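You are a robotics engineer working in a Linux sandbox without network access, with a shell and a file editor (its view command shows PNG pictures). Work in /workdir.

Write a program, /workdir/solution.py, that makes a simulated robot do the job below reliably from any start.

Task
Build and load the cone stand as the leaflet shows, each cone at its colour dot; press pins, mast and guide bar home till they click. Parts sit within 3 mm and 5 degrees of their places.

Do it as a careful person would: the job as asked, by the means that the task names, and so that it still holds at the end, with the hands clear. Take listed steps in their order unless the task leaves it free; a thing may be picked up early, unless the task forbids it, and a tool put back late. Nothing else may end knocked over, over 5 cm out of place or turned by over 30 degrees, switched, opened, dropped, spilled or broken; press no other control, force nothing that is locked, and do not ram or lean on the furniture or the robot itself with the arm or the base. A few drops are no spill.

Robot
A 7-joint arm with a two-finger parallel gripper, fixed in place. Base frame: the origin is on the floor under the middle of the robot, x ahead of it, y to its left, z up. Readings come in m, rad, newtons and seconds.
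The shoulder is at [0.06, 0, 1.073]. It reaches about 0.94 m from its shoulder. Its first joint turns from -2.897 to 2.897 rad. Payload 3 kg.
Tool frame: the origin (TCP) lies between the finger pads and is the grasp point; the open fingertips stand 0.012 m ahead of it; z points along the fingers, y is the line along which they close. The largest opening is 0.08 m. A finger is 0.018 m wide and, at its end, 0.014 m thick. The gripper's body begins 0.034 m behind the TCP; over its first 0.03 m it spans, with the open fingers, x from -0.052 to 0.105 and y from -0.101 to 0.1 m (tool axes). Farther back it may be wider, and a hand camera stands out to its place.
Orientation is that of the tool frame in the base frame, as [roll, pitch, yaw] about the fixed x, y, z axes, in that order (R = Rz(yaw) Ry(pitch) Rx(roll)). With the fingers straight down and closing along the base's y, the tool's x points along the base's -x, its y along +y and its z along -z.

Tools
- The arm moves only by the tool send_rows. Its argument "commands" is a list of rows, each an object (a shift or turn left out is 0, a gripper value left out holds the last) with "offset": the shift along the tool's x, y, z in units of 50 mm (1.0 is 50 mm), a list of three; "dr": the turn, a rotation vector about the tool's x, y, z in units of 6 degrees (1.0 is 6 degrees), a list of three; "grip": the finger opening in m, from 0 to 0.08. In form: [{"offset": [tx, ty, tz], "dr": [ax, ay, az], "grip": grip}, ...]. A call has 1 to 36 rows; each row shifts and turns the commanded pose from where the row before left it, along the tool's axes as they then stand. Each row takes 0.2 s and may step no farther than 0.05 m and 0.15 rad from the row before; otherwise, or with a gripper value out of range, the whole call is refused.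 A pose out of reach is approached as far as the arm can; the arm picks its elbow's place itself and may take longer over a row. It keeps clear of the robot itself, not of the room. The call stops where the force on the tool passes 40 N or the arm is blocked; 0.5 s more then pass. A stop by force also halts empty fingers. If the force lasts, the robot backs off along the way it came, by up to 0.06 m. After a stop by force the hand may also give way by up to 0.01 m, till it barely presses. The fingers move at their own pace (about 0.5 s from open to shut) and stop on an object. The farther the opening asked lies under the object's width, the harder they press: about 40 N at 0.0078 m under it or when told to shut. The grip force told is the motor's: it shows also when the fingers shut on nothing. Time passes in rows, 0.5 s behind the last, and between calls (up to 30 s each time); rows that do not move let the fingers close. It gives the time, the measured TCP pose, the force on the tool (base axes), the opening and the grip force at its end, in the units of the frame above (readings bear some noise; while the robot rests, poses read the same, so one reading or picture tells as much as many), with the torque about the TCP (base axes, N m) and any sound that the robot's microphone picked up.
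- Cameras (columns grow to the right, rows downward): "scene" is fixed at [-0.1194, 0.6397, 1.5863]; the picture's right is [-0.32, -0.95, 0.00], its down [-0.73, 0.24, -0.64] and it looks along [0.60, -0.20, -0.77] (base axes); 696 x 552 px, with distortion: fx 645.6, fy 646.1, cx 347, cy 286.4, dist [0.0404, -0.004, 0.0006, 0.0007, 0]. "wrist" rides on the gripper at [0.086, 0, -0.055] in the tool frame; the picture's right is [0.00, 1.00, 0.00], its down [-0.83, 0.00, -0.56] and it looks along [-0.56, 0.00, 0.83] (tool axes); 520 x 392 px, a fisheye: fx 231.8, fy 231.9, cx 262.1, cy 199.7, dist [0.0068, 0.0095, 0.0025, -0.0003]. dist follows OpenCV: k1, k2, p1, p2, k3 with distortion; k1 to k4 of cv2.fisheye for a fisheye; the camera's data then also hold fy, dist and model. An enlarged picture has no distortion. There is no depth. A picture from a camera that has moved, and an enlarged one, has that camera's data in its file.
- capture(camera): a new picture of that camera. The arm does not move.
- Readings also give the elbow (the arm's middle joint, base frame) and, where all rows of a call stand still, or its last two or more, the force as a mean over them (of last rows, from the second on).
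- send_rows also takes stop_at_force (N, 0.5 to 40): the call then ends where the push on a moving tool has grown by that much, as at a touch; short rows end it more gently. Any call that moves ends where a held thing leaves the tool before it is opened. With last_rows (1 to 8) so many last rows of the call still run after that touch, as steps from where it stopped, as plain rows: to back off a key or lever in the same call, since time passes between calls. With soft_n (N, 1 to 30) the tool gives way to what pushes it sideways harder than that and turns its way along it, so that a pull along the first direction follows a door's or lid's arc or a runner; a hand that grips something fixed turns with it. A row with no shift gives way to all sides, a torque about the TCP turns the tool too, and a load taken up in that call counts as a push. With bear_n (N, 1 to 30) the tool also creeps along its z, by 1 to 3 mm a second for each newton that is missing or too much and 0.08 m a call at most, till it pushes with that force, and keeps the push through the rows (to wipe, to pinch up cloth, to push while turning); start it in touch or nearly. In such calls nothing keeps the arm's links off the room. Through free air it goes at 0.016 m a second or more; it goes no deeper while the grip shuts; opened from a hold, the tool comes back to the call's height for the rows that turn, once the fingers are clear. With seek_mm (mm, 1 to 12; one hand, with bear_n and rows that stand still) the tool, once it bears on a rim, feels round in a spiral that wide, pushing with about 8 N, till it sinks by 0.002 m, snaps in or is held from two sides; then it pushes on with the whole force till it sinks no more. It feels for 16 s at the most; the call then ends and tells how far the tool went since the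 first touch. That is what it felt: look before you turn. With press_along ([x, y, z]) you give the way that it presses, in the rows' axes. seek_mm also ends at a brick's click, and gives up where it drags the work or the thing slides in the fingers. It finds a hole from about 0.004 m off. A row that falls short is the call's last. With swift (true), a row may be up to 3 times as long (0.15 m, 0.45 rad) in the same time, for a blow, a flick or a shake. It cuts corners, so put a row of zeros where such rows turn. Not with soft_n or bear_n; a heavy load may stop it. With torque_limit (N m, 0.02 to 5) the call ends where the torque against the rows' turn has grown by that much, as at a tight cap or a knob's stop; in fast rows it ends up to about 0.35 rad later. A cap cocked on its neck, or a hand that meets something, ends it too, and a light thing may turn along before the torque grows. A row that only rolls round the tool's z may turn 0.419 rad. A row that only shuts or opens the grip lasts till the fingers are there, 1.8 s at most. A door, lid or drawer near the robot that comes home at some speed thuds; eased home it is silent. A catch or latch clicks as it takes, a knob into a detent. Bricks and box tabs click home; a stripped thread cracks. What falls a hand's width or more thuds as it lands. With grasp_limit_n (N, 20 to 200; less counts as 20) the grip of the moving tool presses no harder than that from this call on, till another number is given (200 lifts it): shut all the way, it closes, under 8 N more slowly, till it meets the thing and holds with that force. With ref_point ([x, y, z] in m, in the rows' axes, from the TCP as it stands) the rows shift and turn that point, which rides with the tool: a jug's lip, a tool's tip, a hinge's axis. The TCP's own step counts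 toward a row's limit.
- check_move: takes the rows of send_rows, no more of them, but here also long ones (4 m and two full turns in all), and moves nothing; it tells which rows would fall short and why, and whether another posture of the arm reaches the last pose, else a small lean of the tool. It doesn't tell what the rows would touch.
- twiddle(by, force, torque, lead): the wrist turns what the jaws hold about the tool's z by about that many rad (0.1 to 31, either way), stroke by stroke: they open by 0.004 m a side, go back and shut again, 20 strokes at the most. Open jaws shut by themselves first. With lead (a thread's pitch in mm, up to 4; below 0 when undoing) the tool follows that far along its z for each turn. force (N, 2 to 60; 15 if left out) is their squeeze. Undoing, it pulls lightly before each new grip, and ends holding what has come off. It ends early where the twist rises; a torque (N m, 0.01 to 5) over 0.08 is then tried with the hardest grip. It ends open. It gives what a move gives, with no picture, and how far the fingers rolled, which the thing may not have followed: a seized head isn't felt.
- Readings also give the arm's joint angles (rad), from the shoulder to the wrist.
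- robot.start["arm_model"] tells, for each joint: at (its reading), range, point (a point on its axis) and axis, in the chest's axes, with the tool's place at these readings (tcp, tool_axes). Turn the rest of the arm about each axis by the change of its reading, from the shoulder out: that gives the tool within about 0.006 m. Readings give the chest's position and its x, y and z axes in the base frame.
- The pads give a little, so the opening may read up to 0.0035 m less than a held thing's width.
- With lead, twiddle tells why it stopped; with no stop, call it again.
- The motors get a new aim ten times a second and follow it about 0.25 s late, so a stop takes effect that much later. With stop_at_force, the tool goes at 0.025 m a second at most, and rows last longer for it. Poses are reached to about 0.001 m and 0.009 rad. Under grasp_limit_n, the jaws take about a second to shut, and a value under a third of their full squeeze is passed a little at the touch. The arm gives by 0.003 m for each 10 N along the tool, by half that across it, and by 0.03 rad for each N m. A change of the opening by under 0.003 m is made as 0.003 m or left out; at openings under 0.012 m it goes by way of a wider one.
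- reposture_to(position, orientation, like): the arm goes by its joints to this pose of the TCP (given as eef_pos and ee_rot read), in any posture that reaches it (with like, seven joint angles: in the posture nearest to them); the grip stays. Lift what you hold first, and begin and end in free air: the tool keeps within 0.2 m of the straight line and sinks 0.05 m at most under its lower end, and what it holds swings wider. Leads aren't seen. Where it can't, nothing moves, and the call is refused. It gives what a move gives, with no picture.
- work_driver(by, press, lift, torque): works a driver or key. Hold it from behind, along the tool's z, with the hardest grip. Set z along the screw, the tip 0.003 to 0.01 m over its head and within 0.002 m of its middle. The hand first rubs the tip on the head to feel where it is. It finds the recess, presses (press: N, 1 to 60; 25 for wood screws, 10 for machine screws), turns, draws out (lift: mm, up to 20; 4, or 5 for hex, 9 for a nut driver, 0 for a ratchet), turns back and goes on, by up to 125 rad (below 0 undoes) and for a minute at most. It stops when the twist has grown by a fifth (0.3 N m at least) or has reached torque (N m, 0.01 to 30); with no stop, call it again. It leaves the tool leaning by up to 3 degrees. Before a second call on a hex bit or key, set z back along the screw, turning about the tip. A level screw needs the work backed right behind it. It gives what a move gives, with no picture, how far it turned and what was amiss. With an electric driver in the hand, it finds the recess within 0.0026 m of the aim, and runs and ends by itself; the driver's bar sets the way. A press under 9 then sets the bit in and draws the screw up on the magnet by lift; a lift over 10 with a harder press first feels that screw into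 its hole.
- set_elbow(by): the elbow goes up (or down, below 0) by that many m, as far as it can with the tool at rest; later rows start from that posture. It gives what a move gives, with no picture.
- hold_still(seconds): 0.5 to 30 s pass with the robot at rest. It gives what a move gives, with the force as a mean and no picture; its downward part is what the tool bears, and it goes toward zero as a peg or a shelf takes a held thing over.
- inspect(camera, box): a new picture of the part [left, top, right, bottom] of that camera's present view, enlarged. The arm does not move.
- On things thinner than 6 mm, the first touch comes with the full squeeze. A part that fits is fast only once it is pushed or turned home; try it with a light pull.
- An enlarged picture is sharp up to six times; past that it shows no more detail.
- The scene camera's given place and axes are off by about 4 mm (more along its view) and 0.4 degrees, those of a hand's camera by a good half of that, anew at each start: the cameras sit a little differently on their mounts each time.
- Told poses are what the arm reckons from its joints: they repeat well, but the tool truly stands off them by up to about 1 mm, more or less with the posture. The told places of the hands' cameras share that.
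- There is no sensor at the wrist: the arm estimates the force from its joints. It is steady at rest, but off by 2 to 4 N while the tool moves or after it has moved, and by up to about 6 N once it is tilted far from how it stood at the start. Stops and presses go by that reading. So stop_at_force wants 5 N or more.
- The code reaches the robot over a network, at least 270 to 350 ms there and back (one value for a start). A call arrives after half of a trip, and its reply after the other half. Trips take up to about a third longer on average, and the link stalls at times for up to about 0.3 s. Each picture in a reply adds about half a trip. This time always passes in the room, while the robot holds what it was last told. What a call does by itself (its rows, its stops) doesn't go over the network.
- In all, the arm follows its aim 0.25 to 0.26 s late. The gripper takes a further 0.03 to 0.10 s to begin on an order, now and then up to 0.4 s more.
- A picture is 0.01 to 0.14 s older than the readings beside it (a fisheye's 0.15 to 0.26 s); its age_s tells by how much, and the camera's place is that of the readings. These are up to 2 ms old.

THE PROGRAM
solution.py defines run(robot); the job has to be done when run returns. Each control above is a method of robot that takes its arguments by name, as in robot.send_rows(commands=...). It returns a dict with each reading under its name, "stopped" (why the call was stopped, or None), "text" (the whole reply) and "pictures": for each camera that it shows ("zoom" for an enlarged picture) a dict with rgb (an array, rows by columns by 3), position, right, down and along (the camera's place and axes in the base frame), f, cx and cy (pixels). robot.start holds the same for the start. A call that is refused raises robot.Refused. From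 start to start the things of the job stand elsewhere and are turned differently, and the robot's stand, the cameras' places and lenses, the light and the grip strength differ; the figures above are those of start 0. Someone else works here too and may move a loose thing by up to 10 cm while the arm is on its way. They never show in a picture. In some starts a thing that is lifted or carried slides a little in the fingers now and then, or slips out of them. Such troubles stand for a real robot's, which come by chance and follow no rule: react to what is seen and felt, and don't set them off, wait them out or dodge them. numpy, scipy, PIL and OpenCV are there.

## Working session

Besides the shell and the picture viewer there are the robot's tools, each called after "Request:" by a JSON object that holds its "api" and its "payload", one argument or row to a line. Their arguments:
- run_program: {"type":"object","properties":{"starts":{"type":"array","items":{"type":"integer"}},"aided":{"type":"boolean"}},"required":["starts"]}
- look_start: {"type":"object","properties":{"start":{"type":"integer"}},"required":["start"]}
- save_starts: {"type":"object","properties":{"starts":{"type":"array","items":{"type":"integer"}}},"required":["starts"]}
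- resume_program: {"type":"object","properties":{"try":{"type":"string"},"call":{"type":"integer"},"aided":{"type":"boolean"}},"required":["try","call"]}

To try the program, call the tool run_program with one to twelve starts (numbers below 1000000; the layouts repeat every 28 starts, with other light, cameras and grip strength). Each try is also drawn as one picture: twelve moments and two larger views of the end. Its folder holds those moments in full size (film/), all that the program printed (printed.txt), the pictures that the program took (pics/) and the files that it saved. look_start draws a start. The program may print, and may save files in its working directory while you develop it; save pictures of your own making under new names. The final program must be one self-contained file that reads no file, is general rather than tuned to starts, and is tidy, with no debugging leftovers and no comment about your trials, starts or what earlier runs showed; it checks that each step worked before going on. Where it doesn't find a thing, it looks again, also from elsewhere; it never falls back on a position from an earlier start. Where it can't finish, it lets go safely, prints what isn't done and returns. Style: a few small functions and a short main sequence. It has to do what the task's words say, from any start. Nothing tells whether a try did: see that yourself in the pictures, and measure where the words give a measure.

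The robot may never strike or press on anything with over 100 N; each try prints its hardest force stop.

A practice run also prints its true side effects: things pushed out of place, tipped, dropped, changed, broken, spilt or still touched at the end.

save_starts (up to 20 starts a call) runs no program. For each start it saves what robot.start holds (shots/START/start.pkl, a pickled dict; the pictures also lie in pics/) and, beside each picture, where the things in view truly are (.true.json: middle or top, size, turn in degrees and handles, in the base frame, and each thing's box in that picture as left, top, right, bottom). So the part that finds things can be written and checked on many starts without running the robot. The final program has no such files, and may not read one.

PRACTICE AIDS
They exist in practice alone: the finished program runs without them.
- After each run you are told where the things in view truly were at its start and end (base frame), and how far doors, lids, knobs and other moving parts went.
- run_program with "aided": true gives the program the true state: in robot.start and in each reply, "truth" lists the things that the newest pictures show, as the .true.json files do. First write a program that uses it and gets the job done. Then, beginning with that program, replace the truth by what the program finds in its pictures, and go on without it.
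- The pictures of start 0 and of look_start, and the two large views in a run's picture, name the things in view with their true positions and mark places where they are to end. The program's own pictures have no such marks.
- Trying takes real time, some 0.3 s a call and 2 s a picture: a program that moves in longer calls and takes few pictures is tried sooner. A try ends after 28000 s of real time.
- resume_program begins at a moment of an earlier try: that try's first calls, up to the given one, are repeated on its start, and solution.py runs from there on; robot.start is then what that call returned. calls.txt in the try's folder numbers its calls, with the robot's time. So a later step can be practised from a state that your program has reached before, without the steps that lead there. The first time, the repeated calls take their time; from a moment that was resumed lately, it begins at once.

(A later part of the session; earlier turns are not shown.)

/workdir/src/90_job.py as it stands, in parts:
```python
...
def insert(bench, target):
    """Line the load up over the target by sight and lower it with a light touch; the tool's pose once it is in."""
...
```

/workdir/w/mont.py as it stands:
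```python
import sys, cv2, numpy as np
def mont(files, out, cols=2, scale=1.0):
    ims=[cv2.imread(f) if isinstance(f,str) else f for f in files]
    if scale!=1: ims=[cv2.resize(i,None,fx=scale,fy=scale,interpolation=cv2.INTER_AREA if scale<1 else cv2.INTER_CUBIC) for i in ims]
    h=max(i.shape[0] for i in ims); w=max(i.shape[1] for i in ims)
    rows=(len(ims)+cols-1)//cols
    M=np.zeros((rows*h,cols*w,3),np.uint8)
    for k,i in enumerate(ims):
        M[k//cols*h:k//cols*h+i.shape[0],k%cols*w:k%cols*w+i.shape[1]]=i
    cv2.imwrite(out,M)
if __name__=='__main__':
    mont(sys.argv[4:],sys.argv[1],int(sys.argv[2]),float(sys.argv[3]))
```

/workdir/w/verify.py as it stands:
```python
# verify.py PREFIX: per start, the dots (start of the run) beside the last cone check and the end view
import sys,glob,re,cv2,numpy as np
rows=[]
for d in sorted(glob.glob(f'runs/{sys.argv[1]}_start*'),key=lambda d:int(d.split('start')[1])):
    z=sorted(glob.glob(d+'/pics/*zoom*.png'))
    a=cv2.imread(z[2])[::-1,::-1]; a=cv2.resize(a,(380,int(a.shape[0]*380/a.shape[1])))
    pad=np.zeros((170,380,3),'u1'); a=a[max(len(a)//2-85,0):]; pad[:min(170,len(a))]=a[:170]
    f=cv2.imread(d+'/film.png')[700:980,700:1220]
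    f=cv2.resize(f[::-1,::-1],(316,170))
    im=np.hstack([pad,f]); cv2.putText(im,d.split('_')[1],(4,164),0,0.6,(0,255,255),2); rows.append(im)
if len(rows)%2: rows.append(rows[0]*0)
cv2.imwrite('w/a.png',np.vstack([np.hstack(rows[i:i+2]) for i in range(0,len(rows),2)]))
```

View /workdir/w/a.png

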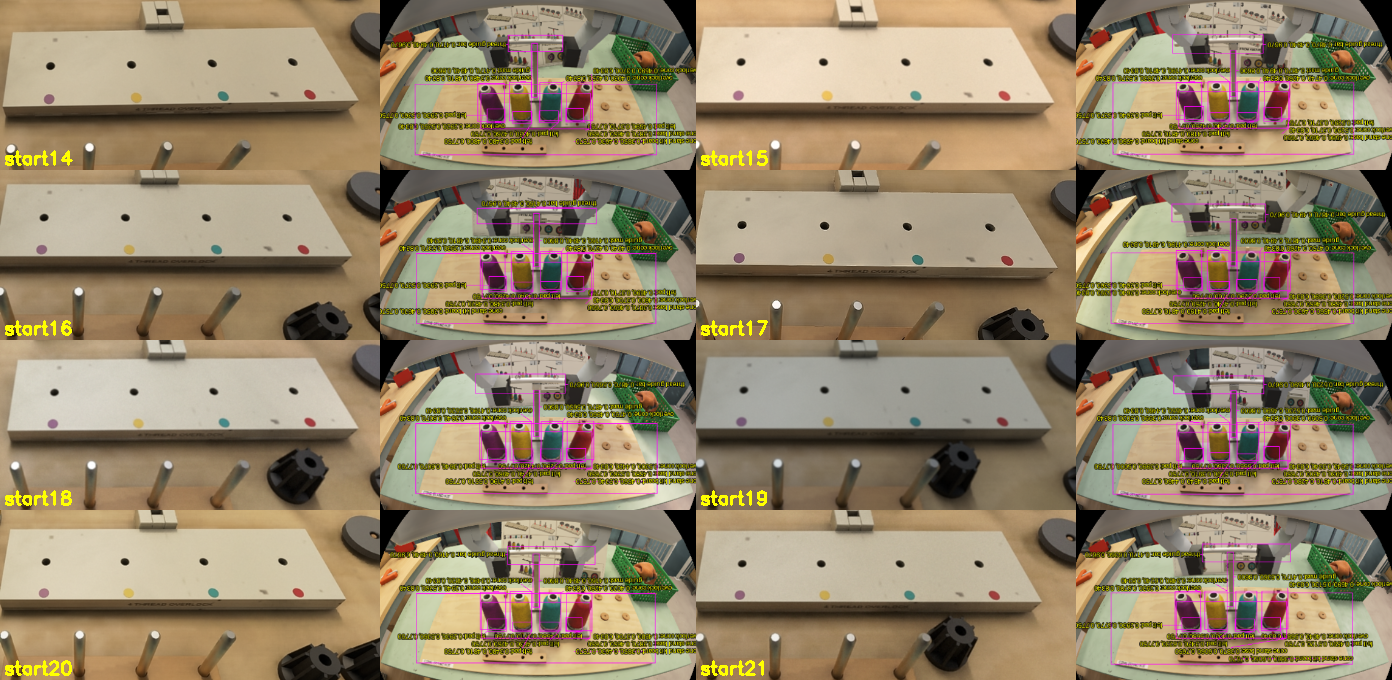

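View /workdir/runs/060_start14/film.png

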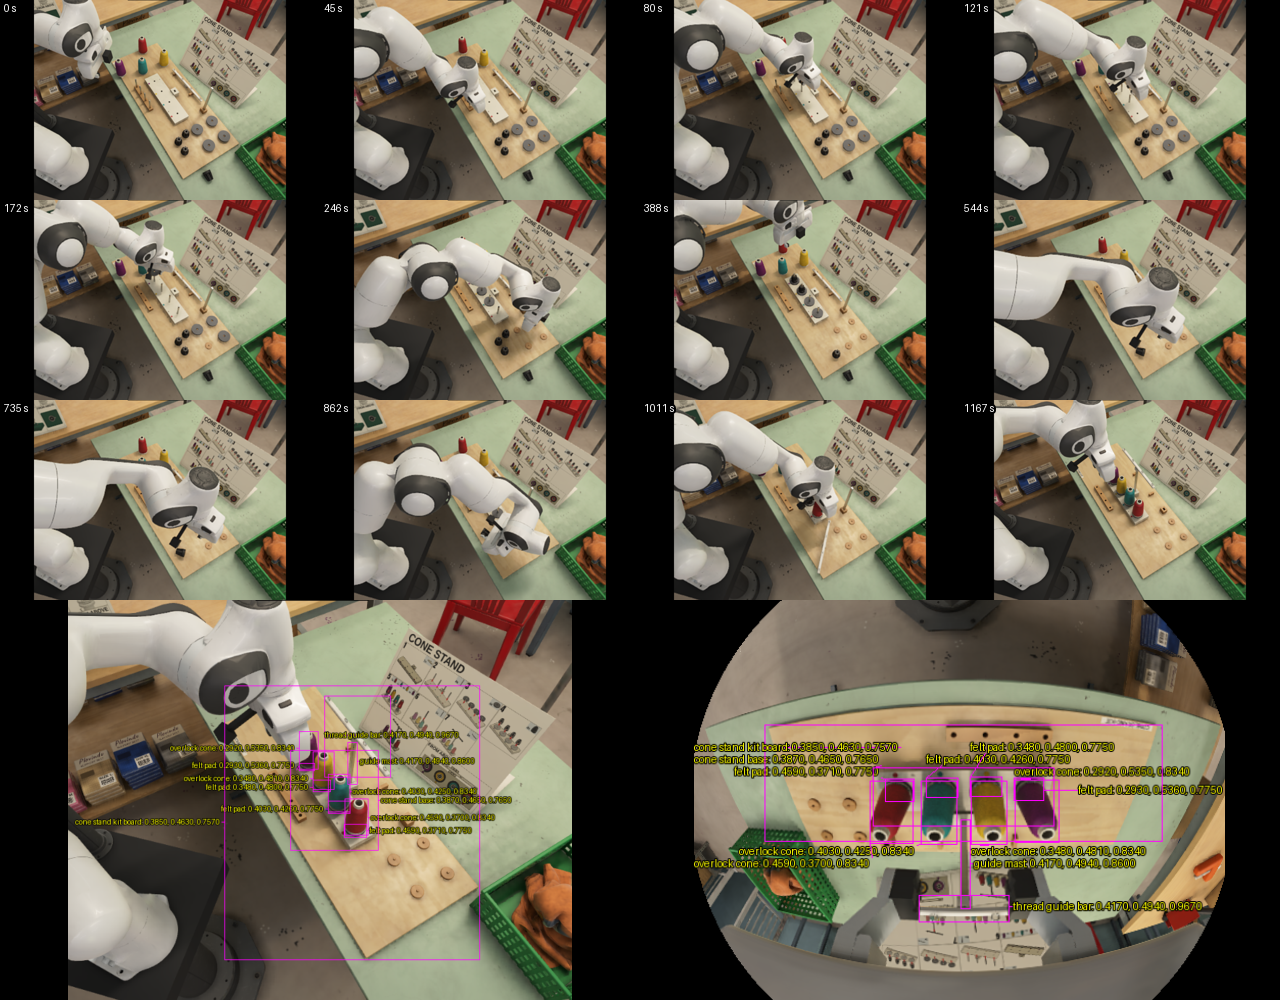

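Request:
{"api": "run_program", "payload": {
  "starts": [22,23,24,25,26,27,44,49]
}}

```text
start 22: the program ran to its end; ended at 1228 s after 645 calls; force stops 0; side effects: none; picture: runs/061_start22/film.png
truly, at the start (base frame, m): felt pad middle [0.704, 0.449, 0.76], turned -45.0 degrees; cone holder middle [0.445, 0.393, 0.769], turned 129.0 degrees; overlock cone middle [0.101, 0.692, 0.804], turned -129.0 degrees; felt pad middle [0.769, 0.384, 0.76], turned -45.0 degrees; cone holder middle [0.616, 0.316, 0.769], turned -166.0 degrees; overlock cone middle [0.332, 0.742, 0.804], turned -45.0 degrees; felt pad middle [0.64, 0.385, 0.76], turned -45.0 degrees; cone holder middle [0.578, 0.356, 0.769], turned -141.0 degrees; overlock cone middle [0.23, 0.633, 0.804], turned 84.0 degrees; felt pad middle [0.705, 0.32, 0.76], turned -45.0 degrees; cone holder middle [0.689, 0.226, 0.769], turned 4.0 degrees; overlock cone middle [0.235, 0.81, 0.804], turned 17.0 degrees; spool pin middle [0.279, 0.548, 0.791], turned -45.0 degrees; spool pin middle [0.315, 0.513, 0.791], turned -45.0 degrees; spool pin middle [0.35, 0.477, 0.791], turned -45.0 degrees; spool pin middle [0.385, 0.442, 0.791], turned -45.0 degrees
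truly, at the end (base frame, m): felt pad middle [0.474, 0.497, 0.775], turned 2.0 degrees; overlock cone middle [0.363, 0.607, 0.834], turned -141.0 degrees; felt pad middle [0.529, 0.441, 0.775], turned -53.0 degrees; overlock cone middle [0.419, 0.551, 0.834], turned -21.0 degrees; felt pad middle [0.419, 0.551, 0.775], turned -9.0 degrees; overlock cone middle [0.474, 0.496, 0.834], turned 54.0 degrees; felt pad middle [0.364, 0.607, 0.775], turned 16.0 degrees; overlock cone middle [0.529, 0.44, 0.834], turned -53.0 degrees; guide mast middle [0.487, 0.565, 0.86], turned -45.0 degrees; thread guide bar middle [0.487, 0.565, 0.967], turned -45.0 degrees; cone stand base middle [0.458, 0.536, 0.765], turned -45.0 degrees; cone stand kit board middle [0.456, 0.534, 0.757], turned -45.0 degrees
The stand is built and loaded.

start 23: the program ran to its end; ended at 685 s after 344 calls; force stops 0; side effects: none; picture: runs/061_start23/film.png
truly, at the start (base frame, m): felt pad middle [0.562, 0.449, 0.76], turned -45.0 degrees; cone holder middle [0.465, 0.32, 0.769], turned -79.0 degrees; overlock cone middle [0.033, 0.756, 0.804], turned -173.0 degrees; felt pad middle [0.627, 0.384, 0.76], turned -45.0 degrees; cone holder middle [0.275, 0.405, 0.769], turned 121.0 degrees; overlock cone middle [0.163, 0.682, 0.804], turned 107.0 degrees; felt pad middle [0.498, 0.385, 0.76], turned -45.0 degrees; cone holder middle [0.359, 0.324, 0.769], turned 137.0 degrees; overlock cone middle [0.025, 0.609, 0.804], turned -33.0 degrees; felt pad middle [0.564, 0.32, 0.76], turned -45.0 degrees; cone holder middle [0.484, 0.128, 0.764], turned -137.0 degrees; overlock cone middle [0.131, 0.821, 0.804], turned -150.0 degrees; spool pin middle [0.138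, 0.548, 0.791], turned -45.0 degrees; spool pin middle [0.173, 0.513, 0.791], turned -45.0 degrees; spool pin middle [0.209, 0.477, 0.791], turned -45.0 degrees; spool pin middle [0.244, 0.442, 0.791], turned -45.0 degrees
truly, at the end (base frame, m): felt pad middle [0.388, 0.442, 0.775], turned 56.0 degrees; overlock cone middle [0.222, 0.607, 0.834], turned 175.0 degrees; felt pad middle [0.333, 0.497, 0.775], turned 65.0 degrees; overlock cone middle [0.277, 0.552, 0.834], turned 111.0 degrees; felt pad middle [0.277, 0.552, 0.775], turned -14.0 degrees; overlock cone middle [0.332, 0.497, 0.834], turned -66.0 degrees; felt pad middle [0.222, 0.607, 0.775], turned 15.0 degrees; overlock cone middle [0.388, 0.443, 0.834], turned -145.0 degrees; guide mast middle [0.346, 0.566, 0.86], turned -45.0 degrees; thread guide bar middle [0.346, 0.566, 0.967], turned -45.0 degrees; cone stand base middle [0.316, 0.536, 0.765], turned -45.0 degrees; cone stand kit board middle [0.315, 0.534, 0.757], turned -45.0 degrees
The stand is built and loaded.

start 24: the program ran to its end; ended at 1165 s after 552 calls; force stops 0; side effects: none; picture: runs/061_start24/film.png
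truly, at the start (base frame, m): felt pad middle [0.668, 0.484, 0.76], turned -45.0 degrees; cone holder middle [0.561, 0.344, 0.769], turned 114.0 degrees; overlock cone middle [0.206, 0.733, 0.804], turned 148.0 degrees; felt pad middle [0.733, 0.419, 0.76], turned -45.0 degrees; cone holder middle [0.471, 0.389, 0.769], turned 47.0 degrees; overlock cone middle [0.306, 0.76, 0.804], turned 55.0 degrees; felt pad middle [0.604, 0.421, 0.76], turned -45.0 degrees; cone holder middle [0.384, 0.446, 0.769], turned -14.0 degrees; overlock cone middle [0.151, 0.639, 0.804], turned -174.0 degrees; felt pad middle [0.67, 0.356, 0.76], turned -45.0 degrees; cone holder middle [0.613, 0.152, 0.755], turned -143.0 degrees; overlock cone middle [0.194, 0.84, 0.804], turned -117.0 degrees; spool pin middle [0.244, 0.583, 0.791], turned -45.0 degrees; spool pin middle [0.279, 0.548, 0.791], turned -45.0 degrees; spool pin middle [0.315, 0.513, 0.791], turned -45.0 degrees; spool pin middle [0.35, 0.477, 0.791], turned -45.0 degrees
truly, at the end (base frame, m): felt pad middle [0.494, 0.477, 0.775], turned -42.0 degrees; overlock cone middle [0.329, 0.642, 0.834], turned 136.0 degrees; felt pad middle [0.439, 0.533, 0.775], turned 35.0 degrees; overlock cone middle [0.384, 0.587, 0.834], turned 69.0 degrees; felt pad middle [0.383, 0.587, 0.775], turned -4.0 degrees; overlock cone middle [0.438, 0.532, 0.834], turned 173.0 degrees; felt pad middle [0.328, 0.642, 0.775], turned 25.0 degrees; overlock cone middle [0.494, 0.477, 0.834], turned -104.0 degrees; guide mast middle [0.452, 0.6, 0.86], turned -45.0 degrees; thread guide bar middle [0.605, 0.644, 0.747], turned 136.0 degrees; cone stand base middle [0.423, 0.571, 0.765], turned -45.0 degrees; cone stand kit board middle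 [0.421, 0.569, 0.757], turned -45.0 degrees
Stopped (guide bar: it is not in sight and within reach). Not fitted: guide bar

start 25: the program ran to its end; ended at 688 s after 349 calls; force stops 0; side effects: none; picture: runs/061_start25/film.png
truly, at the start (base frame, m): felt pad middle [0.633, 0.378, 0.76], turned -45.0 degrees; cone holder middle [0.599, 0.472, 0.769], turned 123.0 degrees; overlock cone middle [0.124, 0.627, 0.804], turned -137.0 degrees; felt pad middle [0.698, 0.313, 0.76], turned -45.0 degrees; cone holder middle [0.463, 0.219, 0.769], turned -110.0 degrees; overlock cone middle [0.208, 0.662, 0.804], turned 163.0 degrees; felt pad middle [0.569, 0.315, 0.76], turned -45.0 degrees; cone holder middle [0.566, 0.219, 0.769], turned -113.0 degrees; overlock cone middle [0.117, 0.521, 0.804], turned 177.0 degrees; felt pad middle [0.634, 0.25, 0.76], turned -45.0 degrees; cone holder middle [0.337, 0.32, 0.769], turned 180.0 degrees; overlock cone middle [0.181, 0.779, 0.804], turned 138.0 degrees; spool pin middle [0.209, 0.477, 0.791], turned -45.0 degrees; spool pin middle [0.244, 0.442, 0.791], turned -45.0 degrees; spool pin middle [0.279, 0.407, 0.791], turned -45.0 degrees; spool pin middle [0.315, 0.371, 0.791], turned -45.0 degrees
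truly, at the end (base frame, m): felt pad middle [0.458, 0.37, 0.775], turned -129.0 degrees; overlock cone middle [0.292, 0.537, 0.834], turned -119.0 degrees; felt pad middle [0.403, 0.426, 0.775], turned 22.0 degrees; overlock cone middle [0.349, 0.481, 0.834], turned 152.0 degrees; felt pad middle [0.348, 0.481, 0.775], turned 0.0 degrees; overlock cone middle [0.403, 0.426, 0.834], turned -176.0 degrees; felt pad middle [0.293, 0.537, 0.775], turned 8.0 degrees; overlock cone middle [0.459, 0.37, 0.834], turned 56.0 degrees; guide mast middle [0.417, 0.494, 0.86], turned 135.0 degrees; thread guide bar middle [0.417, 0.494, 0.967], turned -45.0 degrees; cone stand base middle [0.387, 0.465, 0.765], turned -45.0 degrees; cone stand kit board middle [0.385, 0.463, 0.757], turned -45.0 degrees
The stand is built and loaded.

start 26: the program ran to its end; ended at 715 s after 359 calls; force stops 0; side effects: none; picture: runs/061_start26/film.png
truly, at the start (base frame, m): felt pad middle [0.704, 0.378, 0.76], turned -45.0 degrees; cone holder middle [0.445, 0.311, 0.769], turned -45.0 degrees; overlock cone middle [0.179, 0.64, 0.804], turned 133.0 degrees; felt pad middle [0.769, 0.313, 0.76], turned -45.0 degrees; cone holder middle [0.559, 0.271, 0.769], turned -49.0 degrees; overlock cone middle [0.358, 0.769, 0.804], turned -88.0 degrees; felt pad middle [0.64, 0.315, 0.76], turned -45.0 degrees; cone holder middle [0.601, 0.235, 0.769], turned -91.0 degrees; overlock cone middle [0.269, 0.595, 0.804], turned -72.0 degrees; felt pad middle [0.705, 0.25, 0.76], turned -45.0 degrees; cone holder middle [0.649, 0.163, 0.769], turned 173.0 degrees; overlock cone middle [0.214, 0.733, 0.804], turned -79.0 degrees; spool pin middle [0.279, 0.477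, 0.791], turned -45.0 degrees; spool pin middle [0.315, 0.442, 0.791], turned -45.0 degrees; spool pin middle [0.35, 0.407, 0.791], turned -45.0 degrees; spool pin middle [0.385, 0.371, 0.791], turned -45.0 degrees
truly, at the end (base frame, m): felt pad middle [0.529, 0.371, 0.775], turned 0.0 degrees; overlock cone middle [0.365, 0.537, 0.834], turned 115.0 degrees; felt pad middle [0.474, 0.426, 0.775], turned 25.0 degrees; overlock cone middle [0.419, 0.481, 0.834], turned -66.0 degrees; felt pad middle [0.419, 0.48, 0.775], turned 0.0 degrees; overlock cone middle [0.474, 0.426, 0.834], turned -6.0 degrees; felt pad middle [0.363, 0.536, 0.775], turned 18.0 degrees; overlock cone middle [0.53, 0.371, 0.834], turned -109.0 degrees; guide mast middle [0.487, 0.494, 0.86], turned 136.0 degrees; thread guide bar middle [0.487, 0.494, 0.967], turned -45.0 degrees; cone stand base middle [0.458, 0.465, 0.765], turned -45.0 degrees; cone stand kit board middle [0.456, 0.463, 0.757], turned -45.0 degrees
The stand is built and loaded.

start 27: the program ran to its end; ended at 900 s after 448 calls; force stops 0; side effects: none; picture: runs/061_start27/film.png
truly, at the start (base frame, m): felt pad middle [0.704, 0.378, 0.76], turned -45.0 degrees; cone holder middle [0.513, 0.248, 0.769], turned -173.0 degrees; overlock cone middle [0.112, 0.638, 0.804], turned 49.0 degrees; felt pad middle [0.769, 0.313, 0.76], turned -45.0 degrees; cone holder middle [0.773, 0.414, 0.76], turned -153.0 degrees; overlock cone middle [0.332, 0.672, 0.804], turned -45.0 degrees; felt pad middle [0.64, 0.315, 0.76], turned -45.0 degrees; cone holder middle [0.589, 0.224, 0.769], turned 60.0 degrees; overlock cone middle [0.278, 0.61, 0.804], turned -89.0 degrees; felt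 pad middle [0.705, 0.25, 0.76], turned -45.0 degrees; cone holder middle [0.687, 0.171, 0.769], turned 164.0 degrees; overlock cone middle [0.311, 0.762, 0.804], turned 102.0 degrees; spool pin middle [0.279, 0.477, 0.791], turned -45.0 degrees; spool pin middle [0.315, 0.442, 0.791], turned -45.0 degrees; spool pin middle [0.35, 0.407, 0.791], turned -45.0 degrees; spool pin middle [0.385, 0.371, 0.791], turned -45.0 degrees
truly, at the end (base frame, m): felt pad middle [0.53, 0.371, 0.775], turned -8.0 degrees; overlock cone middle [0.364, 0.537, 0.834], turned 25.0 degrees; felt pad middle [0.474, 0.426, 0.775], turned 18.0 degrees; overlock cone middle [0.419, 0.482, 0.834], turned -24.0 degrees; felt pad middle [0.364, 0.536, 0.775], turned -44.0 degrees; overlock cone middle [0.474, 0.426, 0.834], turned -136.0 degrees; felt pad middle [0.418, 0.481, 0.775], turned 0.0 degrees; overlock cone middle [0.53, 0.369, 0.834], turned 30.0 degrees; guide mast middle [0.487, 0.494, 0.86], turned 136.0 degrees; thread guide bar middle [0.487, 0.494, 0.967], turned -44.0 degrees; cone stand base middle [0.458, 0.465, 0.765], turned -45.0 degrees; cone stand kit board middle [0.456, 0.463, 0.757], turned -45.0 degrees
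The stand is built and loaded.

start 44: the program ran to its end; ended at 667 s after 344 calls; force stops 0; side effects: none; picture: runs/061_start44/film.png
truly, at the start (base frame, m): felt pad middle [0.633, 0.378, 0.76], turned -45.0 degrees; cone holder middle [0.375, 0.311, 0.769], turned -45.0 degrees; overlock cone middle [0.067, 0.65, 0.804], turned -10.0 degrees; felt pad middle [0.698, 0.313, 0.76], turned -45.0 degrees; cone holder middle [0.438, 0.269, 0.769], turned -45.0 degrees; overlock cone middle [0.27, 0.73, 0.804], turned 82.0 degrees; felt pad middle [0.569, 0.315, 0.76], turned -45.0 degrees; cone holder middle [0.491, 0.238, 0.769], turned 177.0 degrees; overlock cone middle [0.2, 0.602, 0.804], turned -126.0 degrees; felt pad middle [0.634, 0.25, 0.76], turned -45.0 degrees; cone holder middle [0.555, 0.09, 0.769], turned -50.0 degrees; overlock cone middle [0.155, 0.771, 0.804], turned -86.0 degrees; spool pin middle [0.209, 0.477, 0.791], turned -45.0 degrees; spool pin middle [0.244, 0.442, 0.791], turned -45.0 degrees; spool pin middle [0.279, 0.407, 0.791], turned -45.0 degrees; spool pin middle [0.315, 0.371, 0.791], turned -45.0 degrees
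truly, at the end (base frame, m): felt pad middle [0.458, 0.371, 0.775], turned -168.0 degrees; overlock cone middle [0.293, 0.536, 0.834], turned -5.0 degrees; felt pad middle [0.403, 0.425, 0.775], turned 27.0 degrees; overlock cone middle [0.348, 0.481, 0.834], turned 74.0 degrees; felt pad middle [0.348, 0.481, 0.775], turned -4.0 degrees; overlock cone middle [0.402, 0.425, 0.834], turned -130.0 degrees; felt pad middle [0.293, 0.536, 0.775], turned 27.0 degrees; overlock cone middle [0.458, 0.371, 0.834], turned -152.0 degrees; guide mast middle [0.417, 0.494, 0.86], turned 135.0 degrees; thread guide bar middle [0.417, 0.494, 0.967], turned 135.0 degrees; cone stand base middle [0.387, 0.465, 0.765], turned -45.0 degrees; cone stand kit board middle [0.385, 0.463, 0.757], turned -45.0 degrees
The stand is built and loaded.

start 49: the program ran to its end; ended at 960 s after 455 calls; force stops 0; side effects: none; picture: runs/061_start49/film.png
truly, at the start (base frame, m): felt pad middle [0.633, 0.52, 0.76], turned -45.0 degrees; cone holder middle [0.367, 0.496, 0.769], turned -141.0 degrees; overlock cone middle [0.025, 0.773, 0.804], turned 92.0 degrees; felt pad middle [0.698, 0.455, 0.76], turned -45.0 degrees; cone holder middle [0.613, 0.598, 0.769], turned 53.0 degrees; overlock cone middle [0.179, 0.779, 0.804], turned 38.0 degrees; felt pad middle [0.569, 0.456, 0.76], turned -45.0 degrees; cone holder middle [0.534, 0.357, 0.769], turned 4.0 degrees; overlock cone middle [0.165, 0.667, 0.804], turned 42.0 degrees; felt pad middle [0.634, 0.391, 0.76], turned -45.0 degrees; cone holder middle [0.505, 0.239, 0.765], turned -86.0 degrees; overlock cone middle [0.123, 0.839, 0.804], turned -171.0 degrees; spool pin middle [0.208,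 0.619, 0.791], turned -45.0 degrees; spool pin middle [0.244, 0.583, 0.791], turned -45.0 degrees; spool pin middle [0.279, 0.548, 0.791], turned -45.0 degrees; spool pin middle [0.315, 0.513, 0.791], turned -45.0 degrees
truly, at the end (base frame, m): felt pad middle [0.458, 0.513, 0.775], turned 171.0 degrees; overlock cone middle [0.293, 0.678, 0.834], turned 80.0 degrees; felt pad middle [0.403, 0.568, 0.775], turned 28.0 degrees; overlock cone middle [0.348, 0.623, 0.834], turned 51.0 degrees; felt pad middle [0.348, 0.623, 0.775], turned -12.0 degrees; overlock cone middle [0.403, 0.567, 0.834], turned 20.0 degrees; felt pad middle [0.293, 0.677, 0.775], turned 45.0 degrees; overlock cone middle [0.459, 0.512, 0.834], turned -171.0 degrees; guide mast middle [0.416, 0.636, 0.86], turned -46.0 degrees; thread guide bar middle [0.416, 0.636, 0.967], turned -45.0 degrees; cone stand base middle [0.387, 0.607, 0.765], turned -45.0 degrees; cone stand kit board middle [0.385, 0.605, 0.757], turned -45.0 degrees
The stand is built and loaded.
```

```bash
cd /workdir && cmp solution.py old/solution_060.py && echo same && python3 w/verify.py 061 && cp w/a.png w/b.png && cat w/m2.py && ls runs/061_start24/pics | grep png | tail -130 | tr '\n' ' '
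```

```text
same
import sys,cv2,glob,numpy as np
sys.path.insert(0,'w')
from mont import mont
run=sys.argv[1]; size=int(sys.argv[2]); cols=int(sys.argv[3]); ims=[]
for n in sys.argv[4:]:
    f=glob.glob(f'runs/{run}/pics/{int(n):03d}_*.png')
    if not f: continue
    i=cv2.imread(f[0]); s=size/max(i.shape[:2]); i=cv2.resize(i,None,fx=s,fy=s,interpolation=cv2.INTER_AREA)
    cv2.putText(i,n,(3,16),0,0.6,(0,0,255),2); ims.append(i)
mont(ims,'w/a.png',cols)
378_zoom.png 384_zoom.png 391_zoom.png 393_zoom.png 394_zoom.png 399_zoom.png 400_zoom.png 415_zoom.png 417_zoom.png 418_zoom.png 420_wrist.png 422_wrist.png 425_wrist.png 427_wrist.png 429_wrist.png 433_wrist.png 435_zoom.png 436_zoom.png 437_zoom.png 438_zoom.png 440_zoom.png 441_zoom.png 442_zoom.png 443_zoom.png 446_zoom.png 447_zoom.png 448_zoom.png 449_zoom.png 451_zoom.png 452_zoom.png 453_zoom.png 454_zoom.png 456_zoom.png 457_zoom.png 458_zoom.png 459_zoom.png 463_zoom.png 464_zoom.png 465_zoom.png 466_zoom.png 469_wrist.png 471_wrist.png 473_wrist.png 475_wrist.png 477_wrist.png 481_wrist.png 483_zoom.png 484_zoom.png 485_zoom.png 486_zoom.png 489_zoom.png 490_zoom.png 491_zoom.png 492_zoom.png 494_zoom.png 495_zoom.png 496_zoom.png 497_zoom.png 499_zoom.png 500_zoom.png 501_zoom.png 502_zoom.png 504_zoom.png 505_zoom.png 506_zoom.png 507_zoom.png 511_zoom.png 512_zoom.png 513_zoom.png 514_zoom.png 517_wrist.png 519_wrist.png 521_wrist.png 523_wrist.png 525_wrist.png 527_wrist.png 529_zoom.png 530_zoom.png 531_zoom.png 532_zoom.png 534_zoom.png 535_zoom.png 536_zoom.png 537_zoom.png 539_zoom.png 540_zoom.png 541_zoom.png 542_zoom.png 544_zoom.png 545_zoom.png 546_zoom.png 547_zoom.png 552_zoom.png 553_zoom.png 554_zoom.png 555_zoom.png 557_zoom.png 558_zoom.png 559_zoom.png 560_zoom.png 562_wrist.png 565_wrist.png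 567_wrist.png 569_wrist.png 571_wrist.png 575_wrist.png 577_zoom.png 578_zoom.png 579_zoom.png 580_zoom.png 582_zoom.png 583_zoom.png 584_zoom.png 585_zoom.png 587_zoom.png 588_zoom.png 589_zoom.png 590_zoom.png 592_zoom.png 593_zoom.png 594_zoom.png 595_zoom.png 597_zoom.png 598_zoom.png 599_zoom.png 601_zoom.png 605_zoom.png 606_zoom.png 607_zoom.png 608_zoom.png 
```

View /workdir/runs/061_start24/film.png

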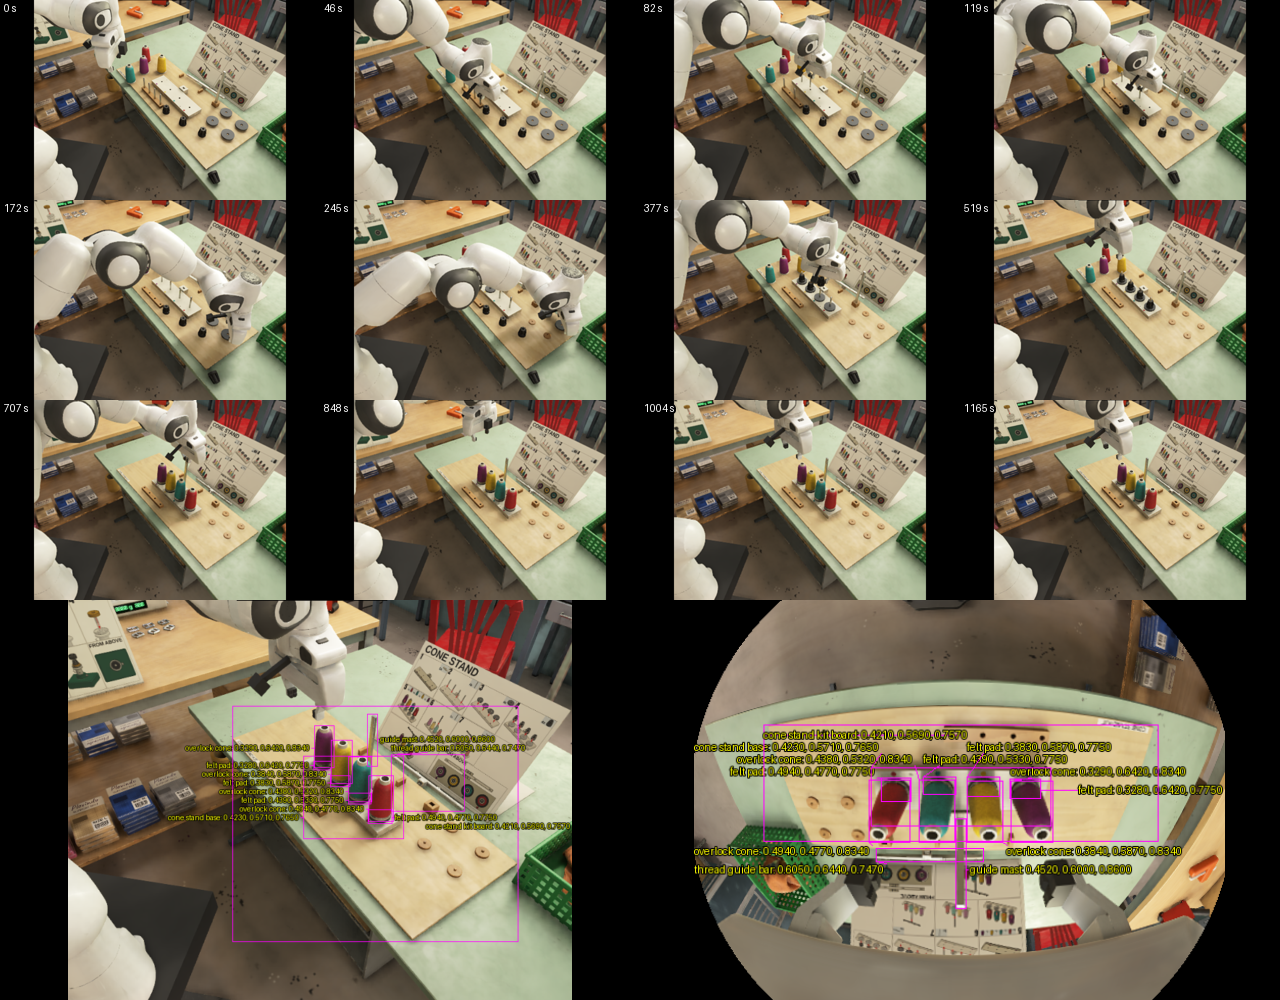

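```bash
cd /workdir && ls runs/061_start24/pics | grep png | sed -n '75,135p' | tr '\n' ' '; echo; sed -n '225,400p' runs/061_start24/calls.txt | awk '{printf "%s:%s:%s ", $1,$2,substr($4,1,1)}'; python3 - <<'EOF'
import cv2,glob,sys
sys.path.insert(0,'w')
from mont import mont
fs=sorted(glob.glob('runs/061_start24/film/*png'))
mont([cv2.imread(f)[40:330,180:560] for f in (fs[0],fs[6],fs[7],fs[8],fs[9],fs[11])],'w/a.png',3,1.2)
EOF
```

```text
312_zoom.png 313_zoom.png 314_zoom.png 316_zoom.png 317_zoom.png 318_zoom.png 319_zoom.png 320_zoom.png 325_zoom.png 326_zoom.png 327_zoom.png 328_zoom.png 329_zoom.png 332_zoom.png 337_zoom.png 343_zoom.png 345_zoom.png 351_zoom.png 359_zoom.png 361_zoom.png 367_zoom.png 376_zoom.png 378_zoom.png 384_zoom.png 391_zoom.png 393_zoom.png 394_zoom.png 399_zoom.png 400_zoom.png 415_zoom.png 417_zoom.png 418_zoom.png 420_wrist.png 422_wrist.png 425_wrist.png 427_wrist.png 429_wrist.png 433_wrist.png 435_zoom.png 436_zoom.png 437_zoom.png 438_zoom.png 440_zoom.png 441_zoom.png 442_zoom.png 443_zoom.png 446_zoom.png 447_zoom.png 448_zoom.png 449_zoom.png 451_zoom.png 452_zoom.png 453_zoom.png 454_zoom.png 456_zoom.png 457_zoom.png 458_zoom.png 459_zoom.png 463_zoom.png 464_zoom.png 465_zoom.png 
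225:428.1:i 226:434.6:s 227:435.0:i 228:436.5:s 229:437.8:s 230:439.1:s 231:441.8:s 232:444.7:s 233:446.0:s 234:451.4:s 235:451.7:c 236:456.0:s 237:458.5:r 238:462.2:s 239:462.6:c 240:465.9:s 241:466.2:c 242:469.5:s 243:469.9:c 244:473.3:s 245:473.7:c 246:478.4:s 247:478.7:c 248:489.5:s 249:489.8:i 250:490.3:i 251:490.8:i 252:491.4:i 253:491.9:i 254:495.6:s 255:495.9:i 256:496.4:i 257:497.0:i 258:497.5:i 259:498.0:i 260:501.3:s 261:501.7:i 262:502.2:i 263:502.7:i 264:503.2:i 265:503.8:i 266:507.1:s 267:507.4:i 268:508.0:i 269:508.5:i 270:509.0:i 271:509.5:i 272:513.0:s 273:513.3:i 274:513.8:i 275:514.3:i 276:514.9:i 277:515.4:i 278:519.3:s 279:521.2:r 280:526.4:s 281:526.7:i 282:527.2:i 283:527.8:i 284:528.3:i 285:528.8:i 286:563.4:s 287:563.8:i 288:565.4:s 289:568.7:s 290:570.6:s 291:574.2:s 292:574.6:i 293:576.3:s 294:580.3:s 295:582.0:s 296:583.8:s 297:585.7:s 298:586.1:i 299:590.0:s 300:590.4:i 301:591.9:s 302:595.4:s 303:597.3:s 304:601.6:s 305:602.0:i 306:603.7:s 307:604.9:s 308:606.2:s 309:610.2:s 310:612.5:s 311:614.3:s 312:616.2:s 313:616.6:i 314:620.8:s 315:621.2:i 316:622.7:s 317:626.2:s 318:628.1:s 319:632.1:s 320:632.4:i 321:634.1:s 322:635.4:s 323:636.6:s 324:637.9:s 325:642.0:s 326:643.7:s 327:645.5:s 328:647.4:s 329:647.7:i 330:652.1:s 331:652.5:i 332:654.1:s 333:657.6:s 334:659.5:s 335:665.1:s 336:665.5:i 337:667.2:s 338:668.5:s 339:672.4:s 340:674.3:s 341:676.1:s 342:678.0:s 343:678.4:i 344:682.5:s 345:682.9:i 346:683.4:i 347:685.1:s 348:688.0:s 349:689.9:s 350:693.2:s 351:693.6:i 352:694.1:i 353:696.2:s 354:697.4:s 355:698.7:s 356:706.7:s 357:710.6:s 358:711.8:s 359:713.1:s 360:714.4:s 361:715.7:s 362:716.9:s 363:719.0:s 364:720.7:s 365:722.7:s 366:723.1:i 367:725.8:s 368:726.2:i 369:726.8:i 370:737.3:s 371:737.6:c 372:741.4:s 373:741.7:c 374:745.0:s 375:745.4:c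 376:748.6:s 377:749.0:c 378:752.5:s 379:752.8:c 380:756.7:s 381:758.7:r 382:763.8:s 383:764.2:c 384:774.5:s 385:774.8:i 386:775.3:i 387:775.9:i 388:776.4:i 389:780.1:s 390:780.4:i 391:781.0:i 392:781.5:i 393:782.0:i 394:785.3:s 395:785.6:i 396:786.2:i 397:786.8:i 398:787.3:i 399:790.6:s 400:791.0:i 
```

View /workdir/w/a.png

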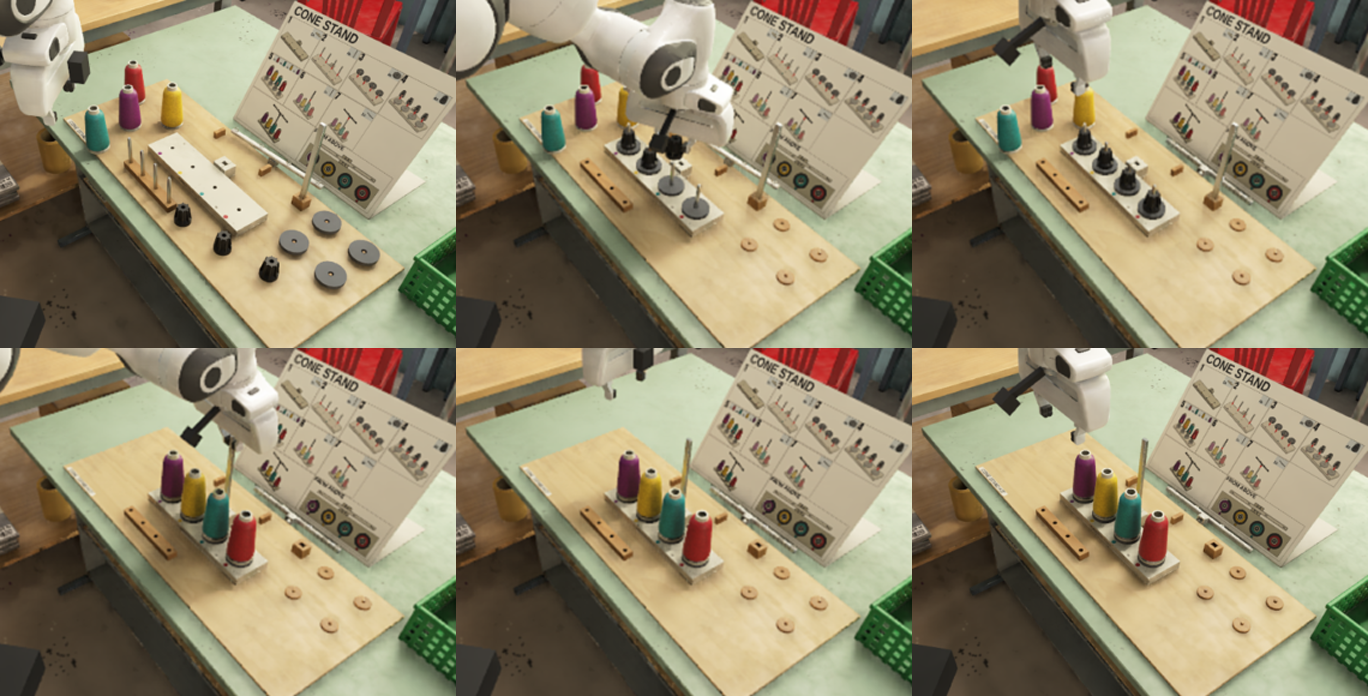

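```bash
cd /workdir && cat w/dev.py | head -80; cat w/dbg.py; python3 w/m2.py 061_start24 450 3 2 6 9 12 15 18; ls runs/061_start24/pics | grep png | head -80 | tr '\n' ' '
```

```text
import glob,pickle,sys,json,time
sys.path.insert(0,'/workdir/w')
from mont import mont
for _f in sorted(glob.glob('/workdir/src/[0-9]*.py')): exec(compile(open(_f).read(),_f,'exec'))
np.set_printoptions(precision=4,suppress=True,linewidth=170)
def draw(view,items,scale=1):
    im=cv2.resize(view.rgb[...,::-1],None,fx=scale,fy=scale,interpolation=cv2.INTER_CUBIC).copy()
    for it in items:
        edges,pose=it[:2]; col=it[2] if len(it)>2 else (0,255,0)
        at,n=outline(edges,pose,view)
        for u in (view.pixels(at)+0.5)*scale-0.5: cv2.circle(im,tuple(np.round(u*16).astype(int).tolist()),10,col,-1,cv2.LINE_AA,4)
    return im
def thaw(d):
    v=View.__new__(View); v.__dict__.update(d); v.told=Pose(*d['told']); v.pose=v.told; v.blurs={}; return v
def survey(n,run='009'):
    D=pickle.load(open(f'runs/{run}_start{n}/log.pkl','rb'))
    V={t:thaw(d) for t,d,w in D['log']}; guess=Pose(*D['base'])
    S=[(v,m[1]) for t,v in V.items() if t.startswith('base') for m in [find_marks(v,0.77)] if m]
    base,mount,err=measure_base(guess,S)
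    for v in V.values():
        v.pose=v.told.nudged(mount)
        if v.model=='fisheye':
            r,c=np.indices(v.hidden.shape); v.hidden[np.hypot(c-v.centre[0],r-v.centre[1])>1.08*v.f[0]]=1
        for b in [PALM,*fingers(0.08)]: v.hide((v.told@LENS.inv)(b))
    return V,base,mount,err,S
def truth(n):
    T=json.load(open(f'shots/{n%28}/pics/000_scene.true.json'))['things']+json.load(open(f'shots/{n%28}/pics/000_wrist.true.json'))['things']
    return list({tuple(t['centre']):t for t in T}.values())
KINDS={k.name:k for k in COUNTS}
def note(*a): print(*a)
def keep(*a): pass
BASE=[None]
def tell(p): return p.kind.name[:4].strip()+'(%.0f,%.0f,%.0f|%.0f^%.0f)'%(*BASE[0].inv(p.middle)*1e3,angle(p.pose.axis,Z)/DEG,np.arctan2(*(BASE[0].R.T@p.pose.R@p.kind.long_way)[1::-1])/DEG)
def _warm(x):
    t,d=x
    if t=='view':
        v=View.__new__(View); v.__dict__.update(d); v.told=Pose(*d['told']); v.pose=Pose(*d['pose']); v.rgb=cv2.imdecode(d['rgb'],1); v.hidden=np.unpackbits(d['hidden'])[:d['shape'][0]*d['shape'][1]].reshape(d['shape']); v.blurs={}; return v
    if t=='pose': return Pose(*d)
    if t=='part': return Part(KINDS[d[0]],Pose(*d[1:]))
    if t=='list': return [_warm(y) for y in d]
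    return d
def log(run,tags=None):
    f=open(glob.glob(f'runs/{run}/log.pkl')[0],'rb')
    while True:
        try: t,n,a=pickle.load(f)
        except EOFError: return
        if tags is None or t in tags: yield (t,n,*_warm(a))
def realign(old,view):
    """an old picture as if taken from the place of a new one (for logs whose stations differ)"""
    rows, cols = np.indices(view.hidden.shape)
    flat=(np.stack([cols,rows],-1)-view.centre)/view.f
    t=np.linalg.norm(flat,axis=-1,keepdims=True)
    ray=np.concatenate([np.sinc(t/np.pi)*flat,np.cos(t)],-1)@view.pose.R.T
    pts=view.pose.p+ray*np.clip((0.76-view.pose.p[2])/np.minimum(ray[...,2:],-0.2),0,1)
    return lambda im: sample(im,np.stack([cols,rows],-1)+old.pixels(pts)-view.pixels(pts))
def true_at(run,n,base):
    T={}
    for t,m,s in log(run,['truth']):
        if n-13<=m<=n:
            for th in eval(s): T[th['name'],tuple(np.round(np.array(th['centre'])/0.004))]=th
    return [(th['name'],base.inv(th['centre'])*1e3,th.get('tilt')) for th in T.values()]
def fitted_at(run,n): return [b for t,m,v,a,b in log(run,['check']) if m<=n]


import pickle, traceback
np.set_printoptions(precision=1,suppress=True,linewidth=200)
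_N=[0]; _B=[None]; _DROP=[None]; _RNG=[None]; _LEFT=[0]
_INJECT={}; _MOST=0
def note(*a):
    with open('notes.txt','a') as f: print(f'[{_N[0]}]',*[round(x,4) if isinstance(x,float) else x for x in a],file=f)
def tell(p):
    b=_B[0].base
    return p.kind.name[:4].strip()+'(%.0f,%.0f,%.0f|%.0f^%.0f)'%(*b.inv(p.middle)*1e3,angle(p.pose.axis,Z)/DEG,np.arctan2(*(b.R.T@p.pose.R@p.kind.long_way)[1::-1])/DEG)
def _cold(x):
    if isinstance(x,View): return ('view',dict(x.__dict__,told=(x.told.p,x.told.R),pose=(x.pose.p,x.pose.R),blurs={},rgb=cv2.imencode('.png',x.rgb)[1],hidden=np.packbits(x.hidden),shape=x.hidden.shape))
    if isinstance(x,Pose): return ('pose',(x.p,x.R))
    if isinstance(x,Part): return ('part',(x.kind.name,x.pose.p,x.pose.R))
    if isinstance(x,(list,tuple)): return ('list',[_cold(y) for y in x])
    return ('raw',x)
def keep(tag,*a):
    with open('log.pkl','ab') as f: pickle.dump((tag,_N[0],_cold(a)),f)
_init=Bench.__init__
def _new(s,r): _init(s,r); _B[0]=s
Bench.__init__=_new
_pick=pick
def pick(bench,part,grasp):
    _DROP[0]=None
    if not _pick(bench,part,grasp): return False
    if _LEFT[0]>0 and _RNG[0].random()<_INJECT.get(part.kind.name.split()[-1],0): _DROP[0]=int(_RNG[0].integers(2,12)); _LEFT[0]-=1
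    return True
class _Spy:
    def __init__(s,r): s.r=r; s.start=r.start; s.Refused=r.Refused
    def __getattr__(s,name):
        def call(**k):
            drop=name=='send_rows' and _DROP[0] is not None
            if drop:
                rows=[dict(r) for r in k['commands']]; i=min(_DROP[0],len(rows)-1); _DROP[0]=None
                rows[i]['grip']=min(_B[0].arm.opening+0.014,0.08); k=dict(commands=rows[:i+2]); note('  INJECT',i,'of',len(rows))
            r=getattr(s.r,name)(**k); _N[0]+=1
            if drop: r=dict(r,stopped='injected',gripper_force=0.0)
            if r.get('stopped') and 'as was asked' not in r['stopped']: note('  STOPPED',r['stopped'][:200])
            if r.get('heard'): note('  HEARD',r['heard'])
            for key in r:
                if 'reach' in key: note('  REACH',key,r[key])
            if 'joint angles' in r: keep('q',name,list(r['joint angles']),list(r['eef_pos']),list(r['ee_rot']),r['gripper_width'],r['gripper_force'],r['time_s'])
            if r.get('truth'): keep('truth',str(r['truth']))
            return r
        return call
_advance=advance
def advance(b):
    keep('state',b.loose,list(b.fitted.values()),[(k.name,i) for k,i in b.jobs],b.posts,b.arm.mount,b.base,b.stations,b.arm.offset,b.arm.pose,b.arm.clicked,b.suspects)
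    return _advance(b)
_stock=Bench.take_stock
def _take(b):
    _stock(b); keep('start',{k:v for k,v in b.arm.robot.start.items() if k!='truth'},b.furniture)
Bench.take_stock=_take
_SEED=[0]
_run=run
def run(robot):
    _RNG[0]=np.random.default_rng(int(robot.start['pictures']['wrist']['rgb'].sum())+_SEED[0]); _LEFT[0]=_MOST
    try: _run(_Spy(robot))
    except Exception: print(traceback.format_exc()[-900:])
000_scene.png 000_wrist.png 002_wrist.png 003_zoom.png 006_wrist.png 007_zoom.png 010_wrist.png 011_zoom.png 013_wrist.png 014_zoom.png 017_wrist.png 018_zoom.png 021_wrist.png 022_zoom.png 025_zoom.png 031_zoom.png 049_zoom.png 051_zoom.png 058_zoom.png 075_zoom.png 078_zoom.png 084_zoom.png 097_zoom.png 100_zoom.png 106_zoom.png 121_zoom.png 123_zoom.png 131_zoom.png 141_zoom.png 143_zoom.png 150_zoom.png 157_zoom.png 160_zoom.png 173_zoom.png 180_zoom.png 183_zoom.png 196_zoom.png 203_zoom.png 205_zoom.png 210_zoom.png 218_zoom.png 221_zoom.png 226_zoom.png 234_zoom.png 236_zoom.png 242_zoom.png 248_zoom.png 250_zoom.png 257_zoom.png 265_zoom.png 267_zoom.png 276_wrist.png 280_wrist.png 283_wrist.png 285_wrist.png 287_wrist.png 289_wrist.png 291_zoom.png 292_zoom.png 293_zoom.png 295_zoom.png 296_zoom.png 298_zoom.png 299_zoom.png 300_zoom.png 301_zoom.png 302_zoom.png 304_zoom.png 305_zoom.png 306_zoom.png 307_zoom.png 308_zoom.png 310_zoom.png 311_zoom.png 312_zoom.png 313_zoom.png 314_zoom.png 316_zoom.png 317_zoom.png 318_zoom.png 
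```

Request:
{"api": "save_starts", "payload": {
  "starts": [24]
}}

```text
shots/24: start.pkl, pics/000_scene.true.json, pics/000_wrist.true.json
```

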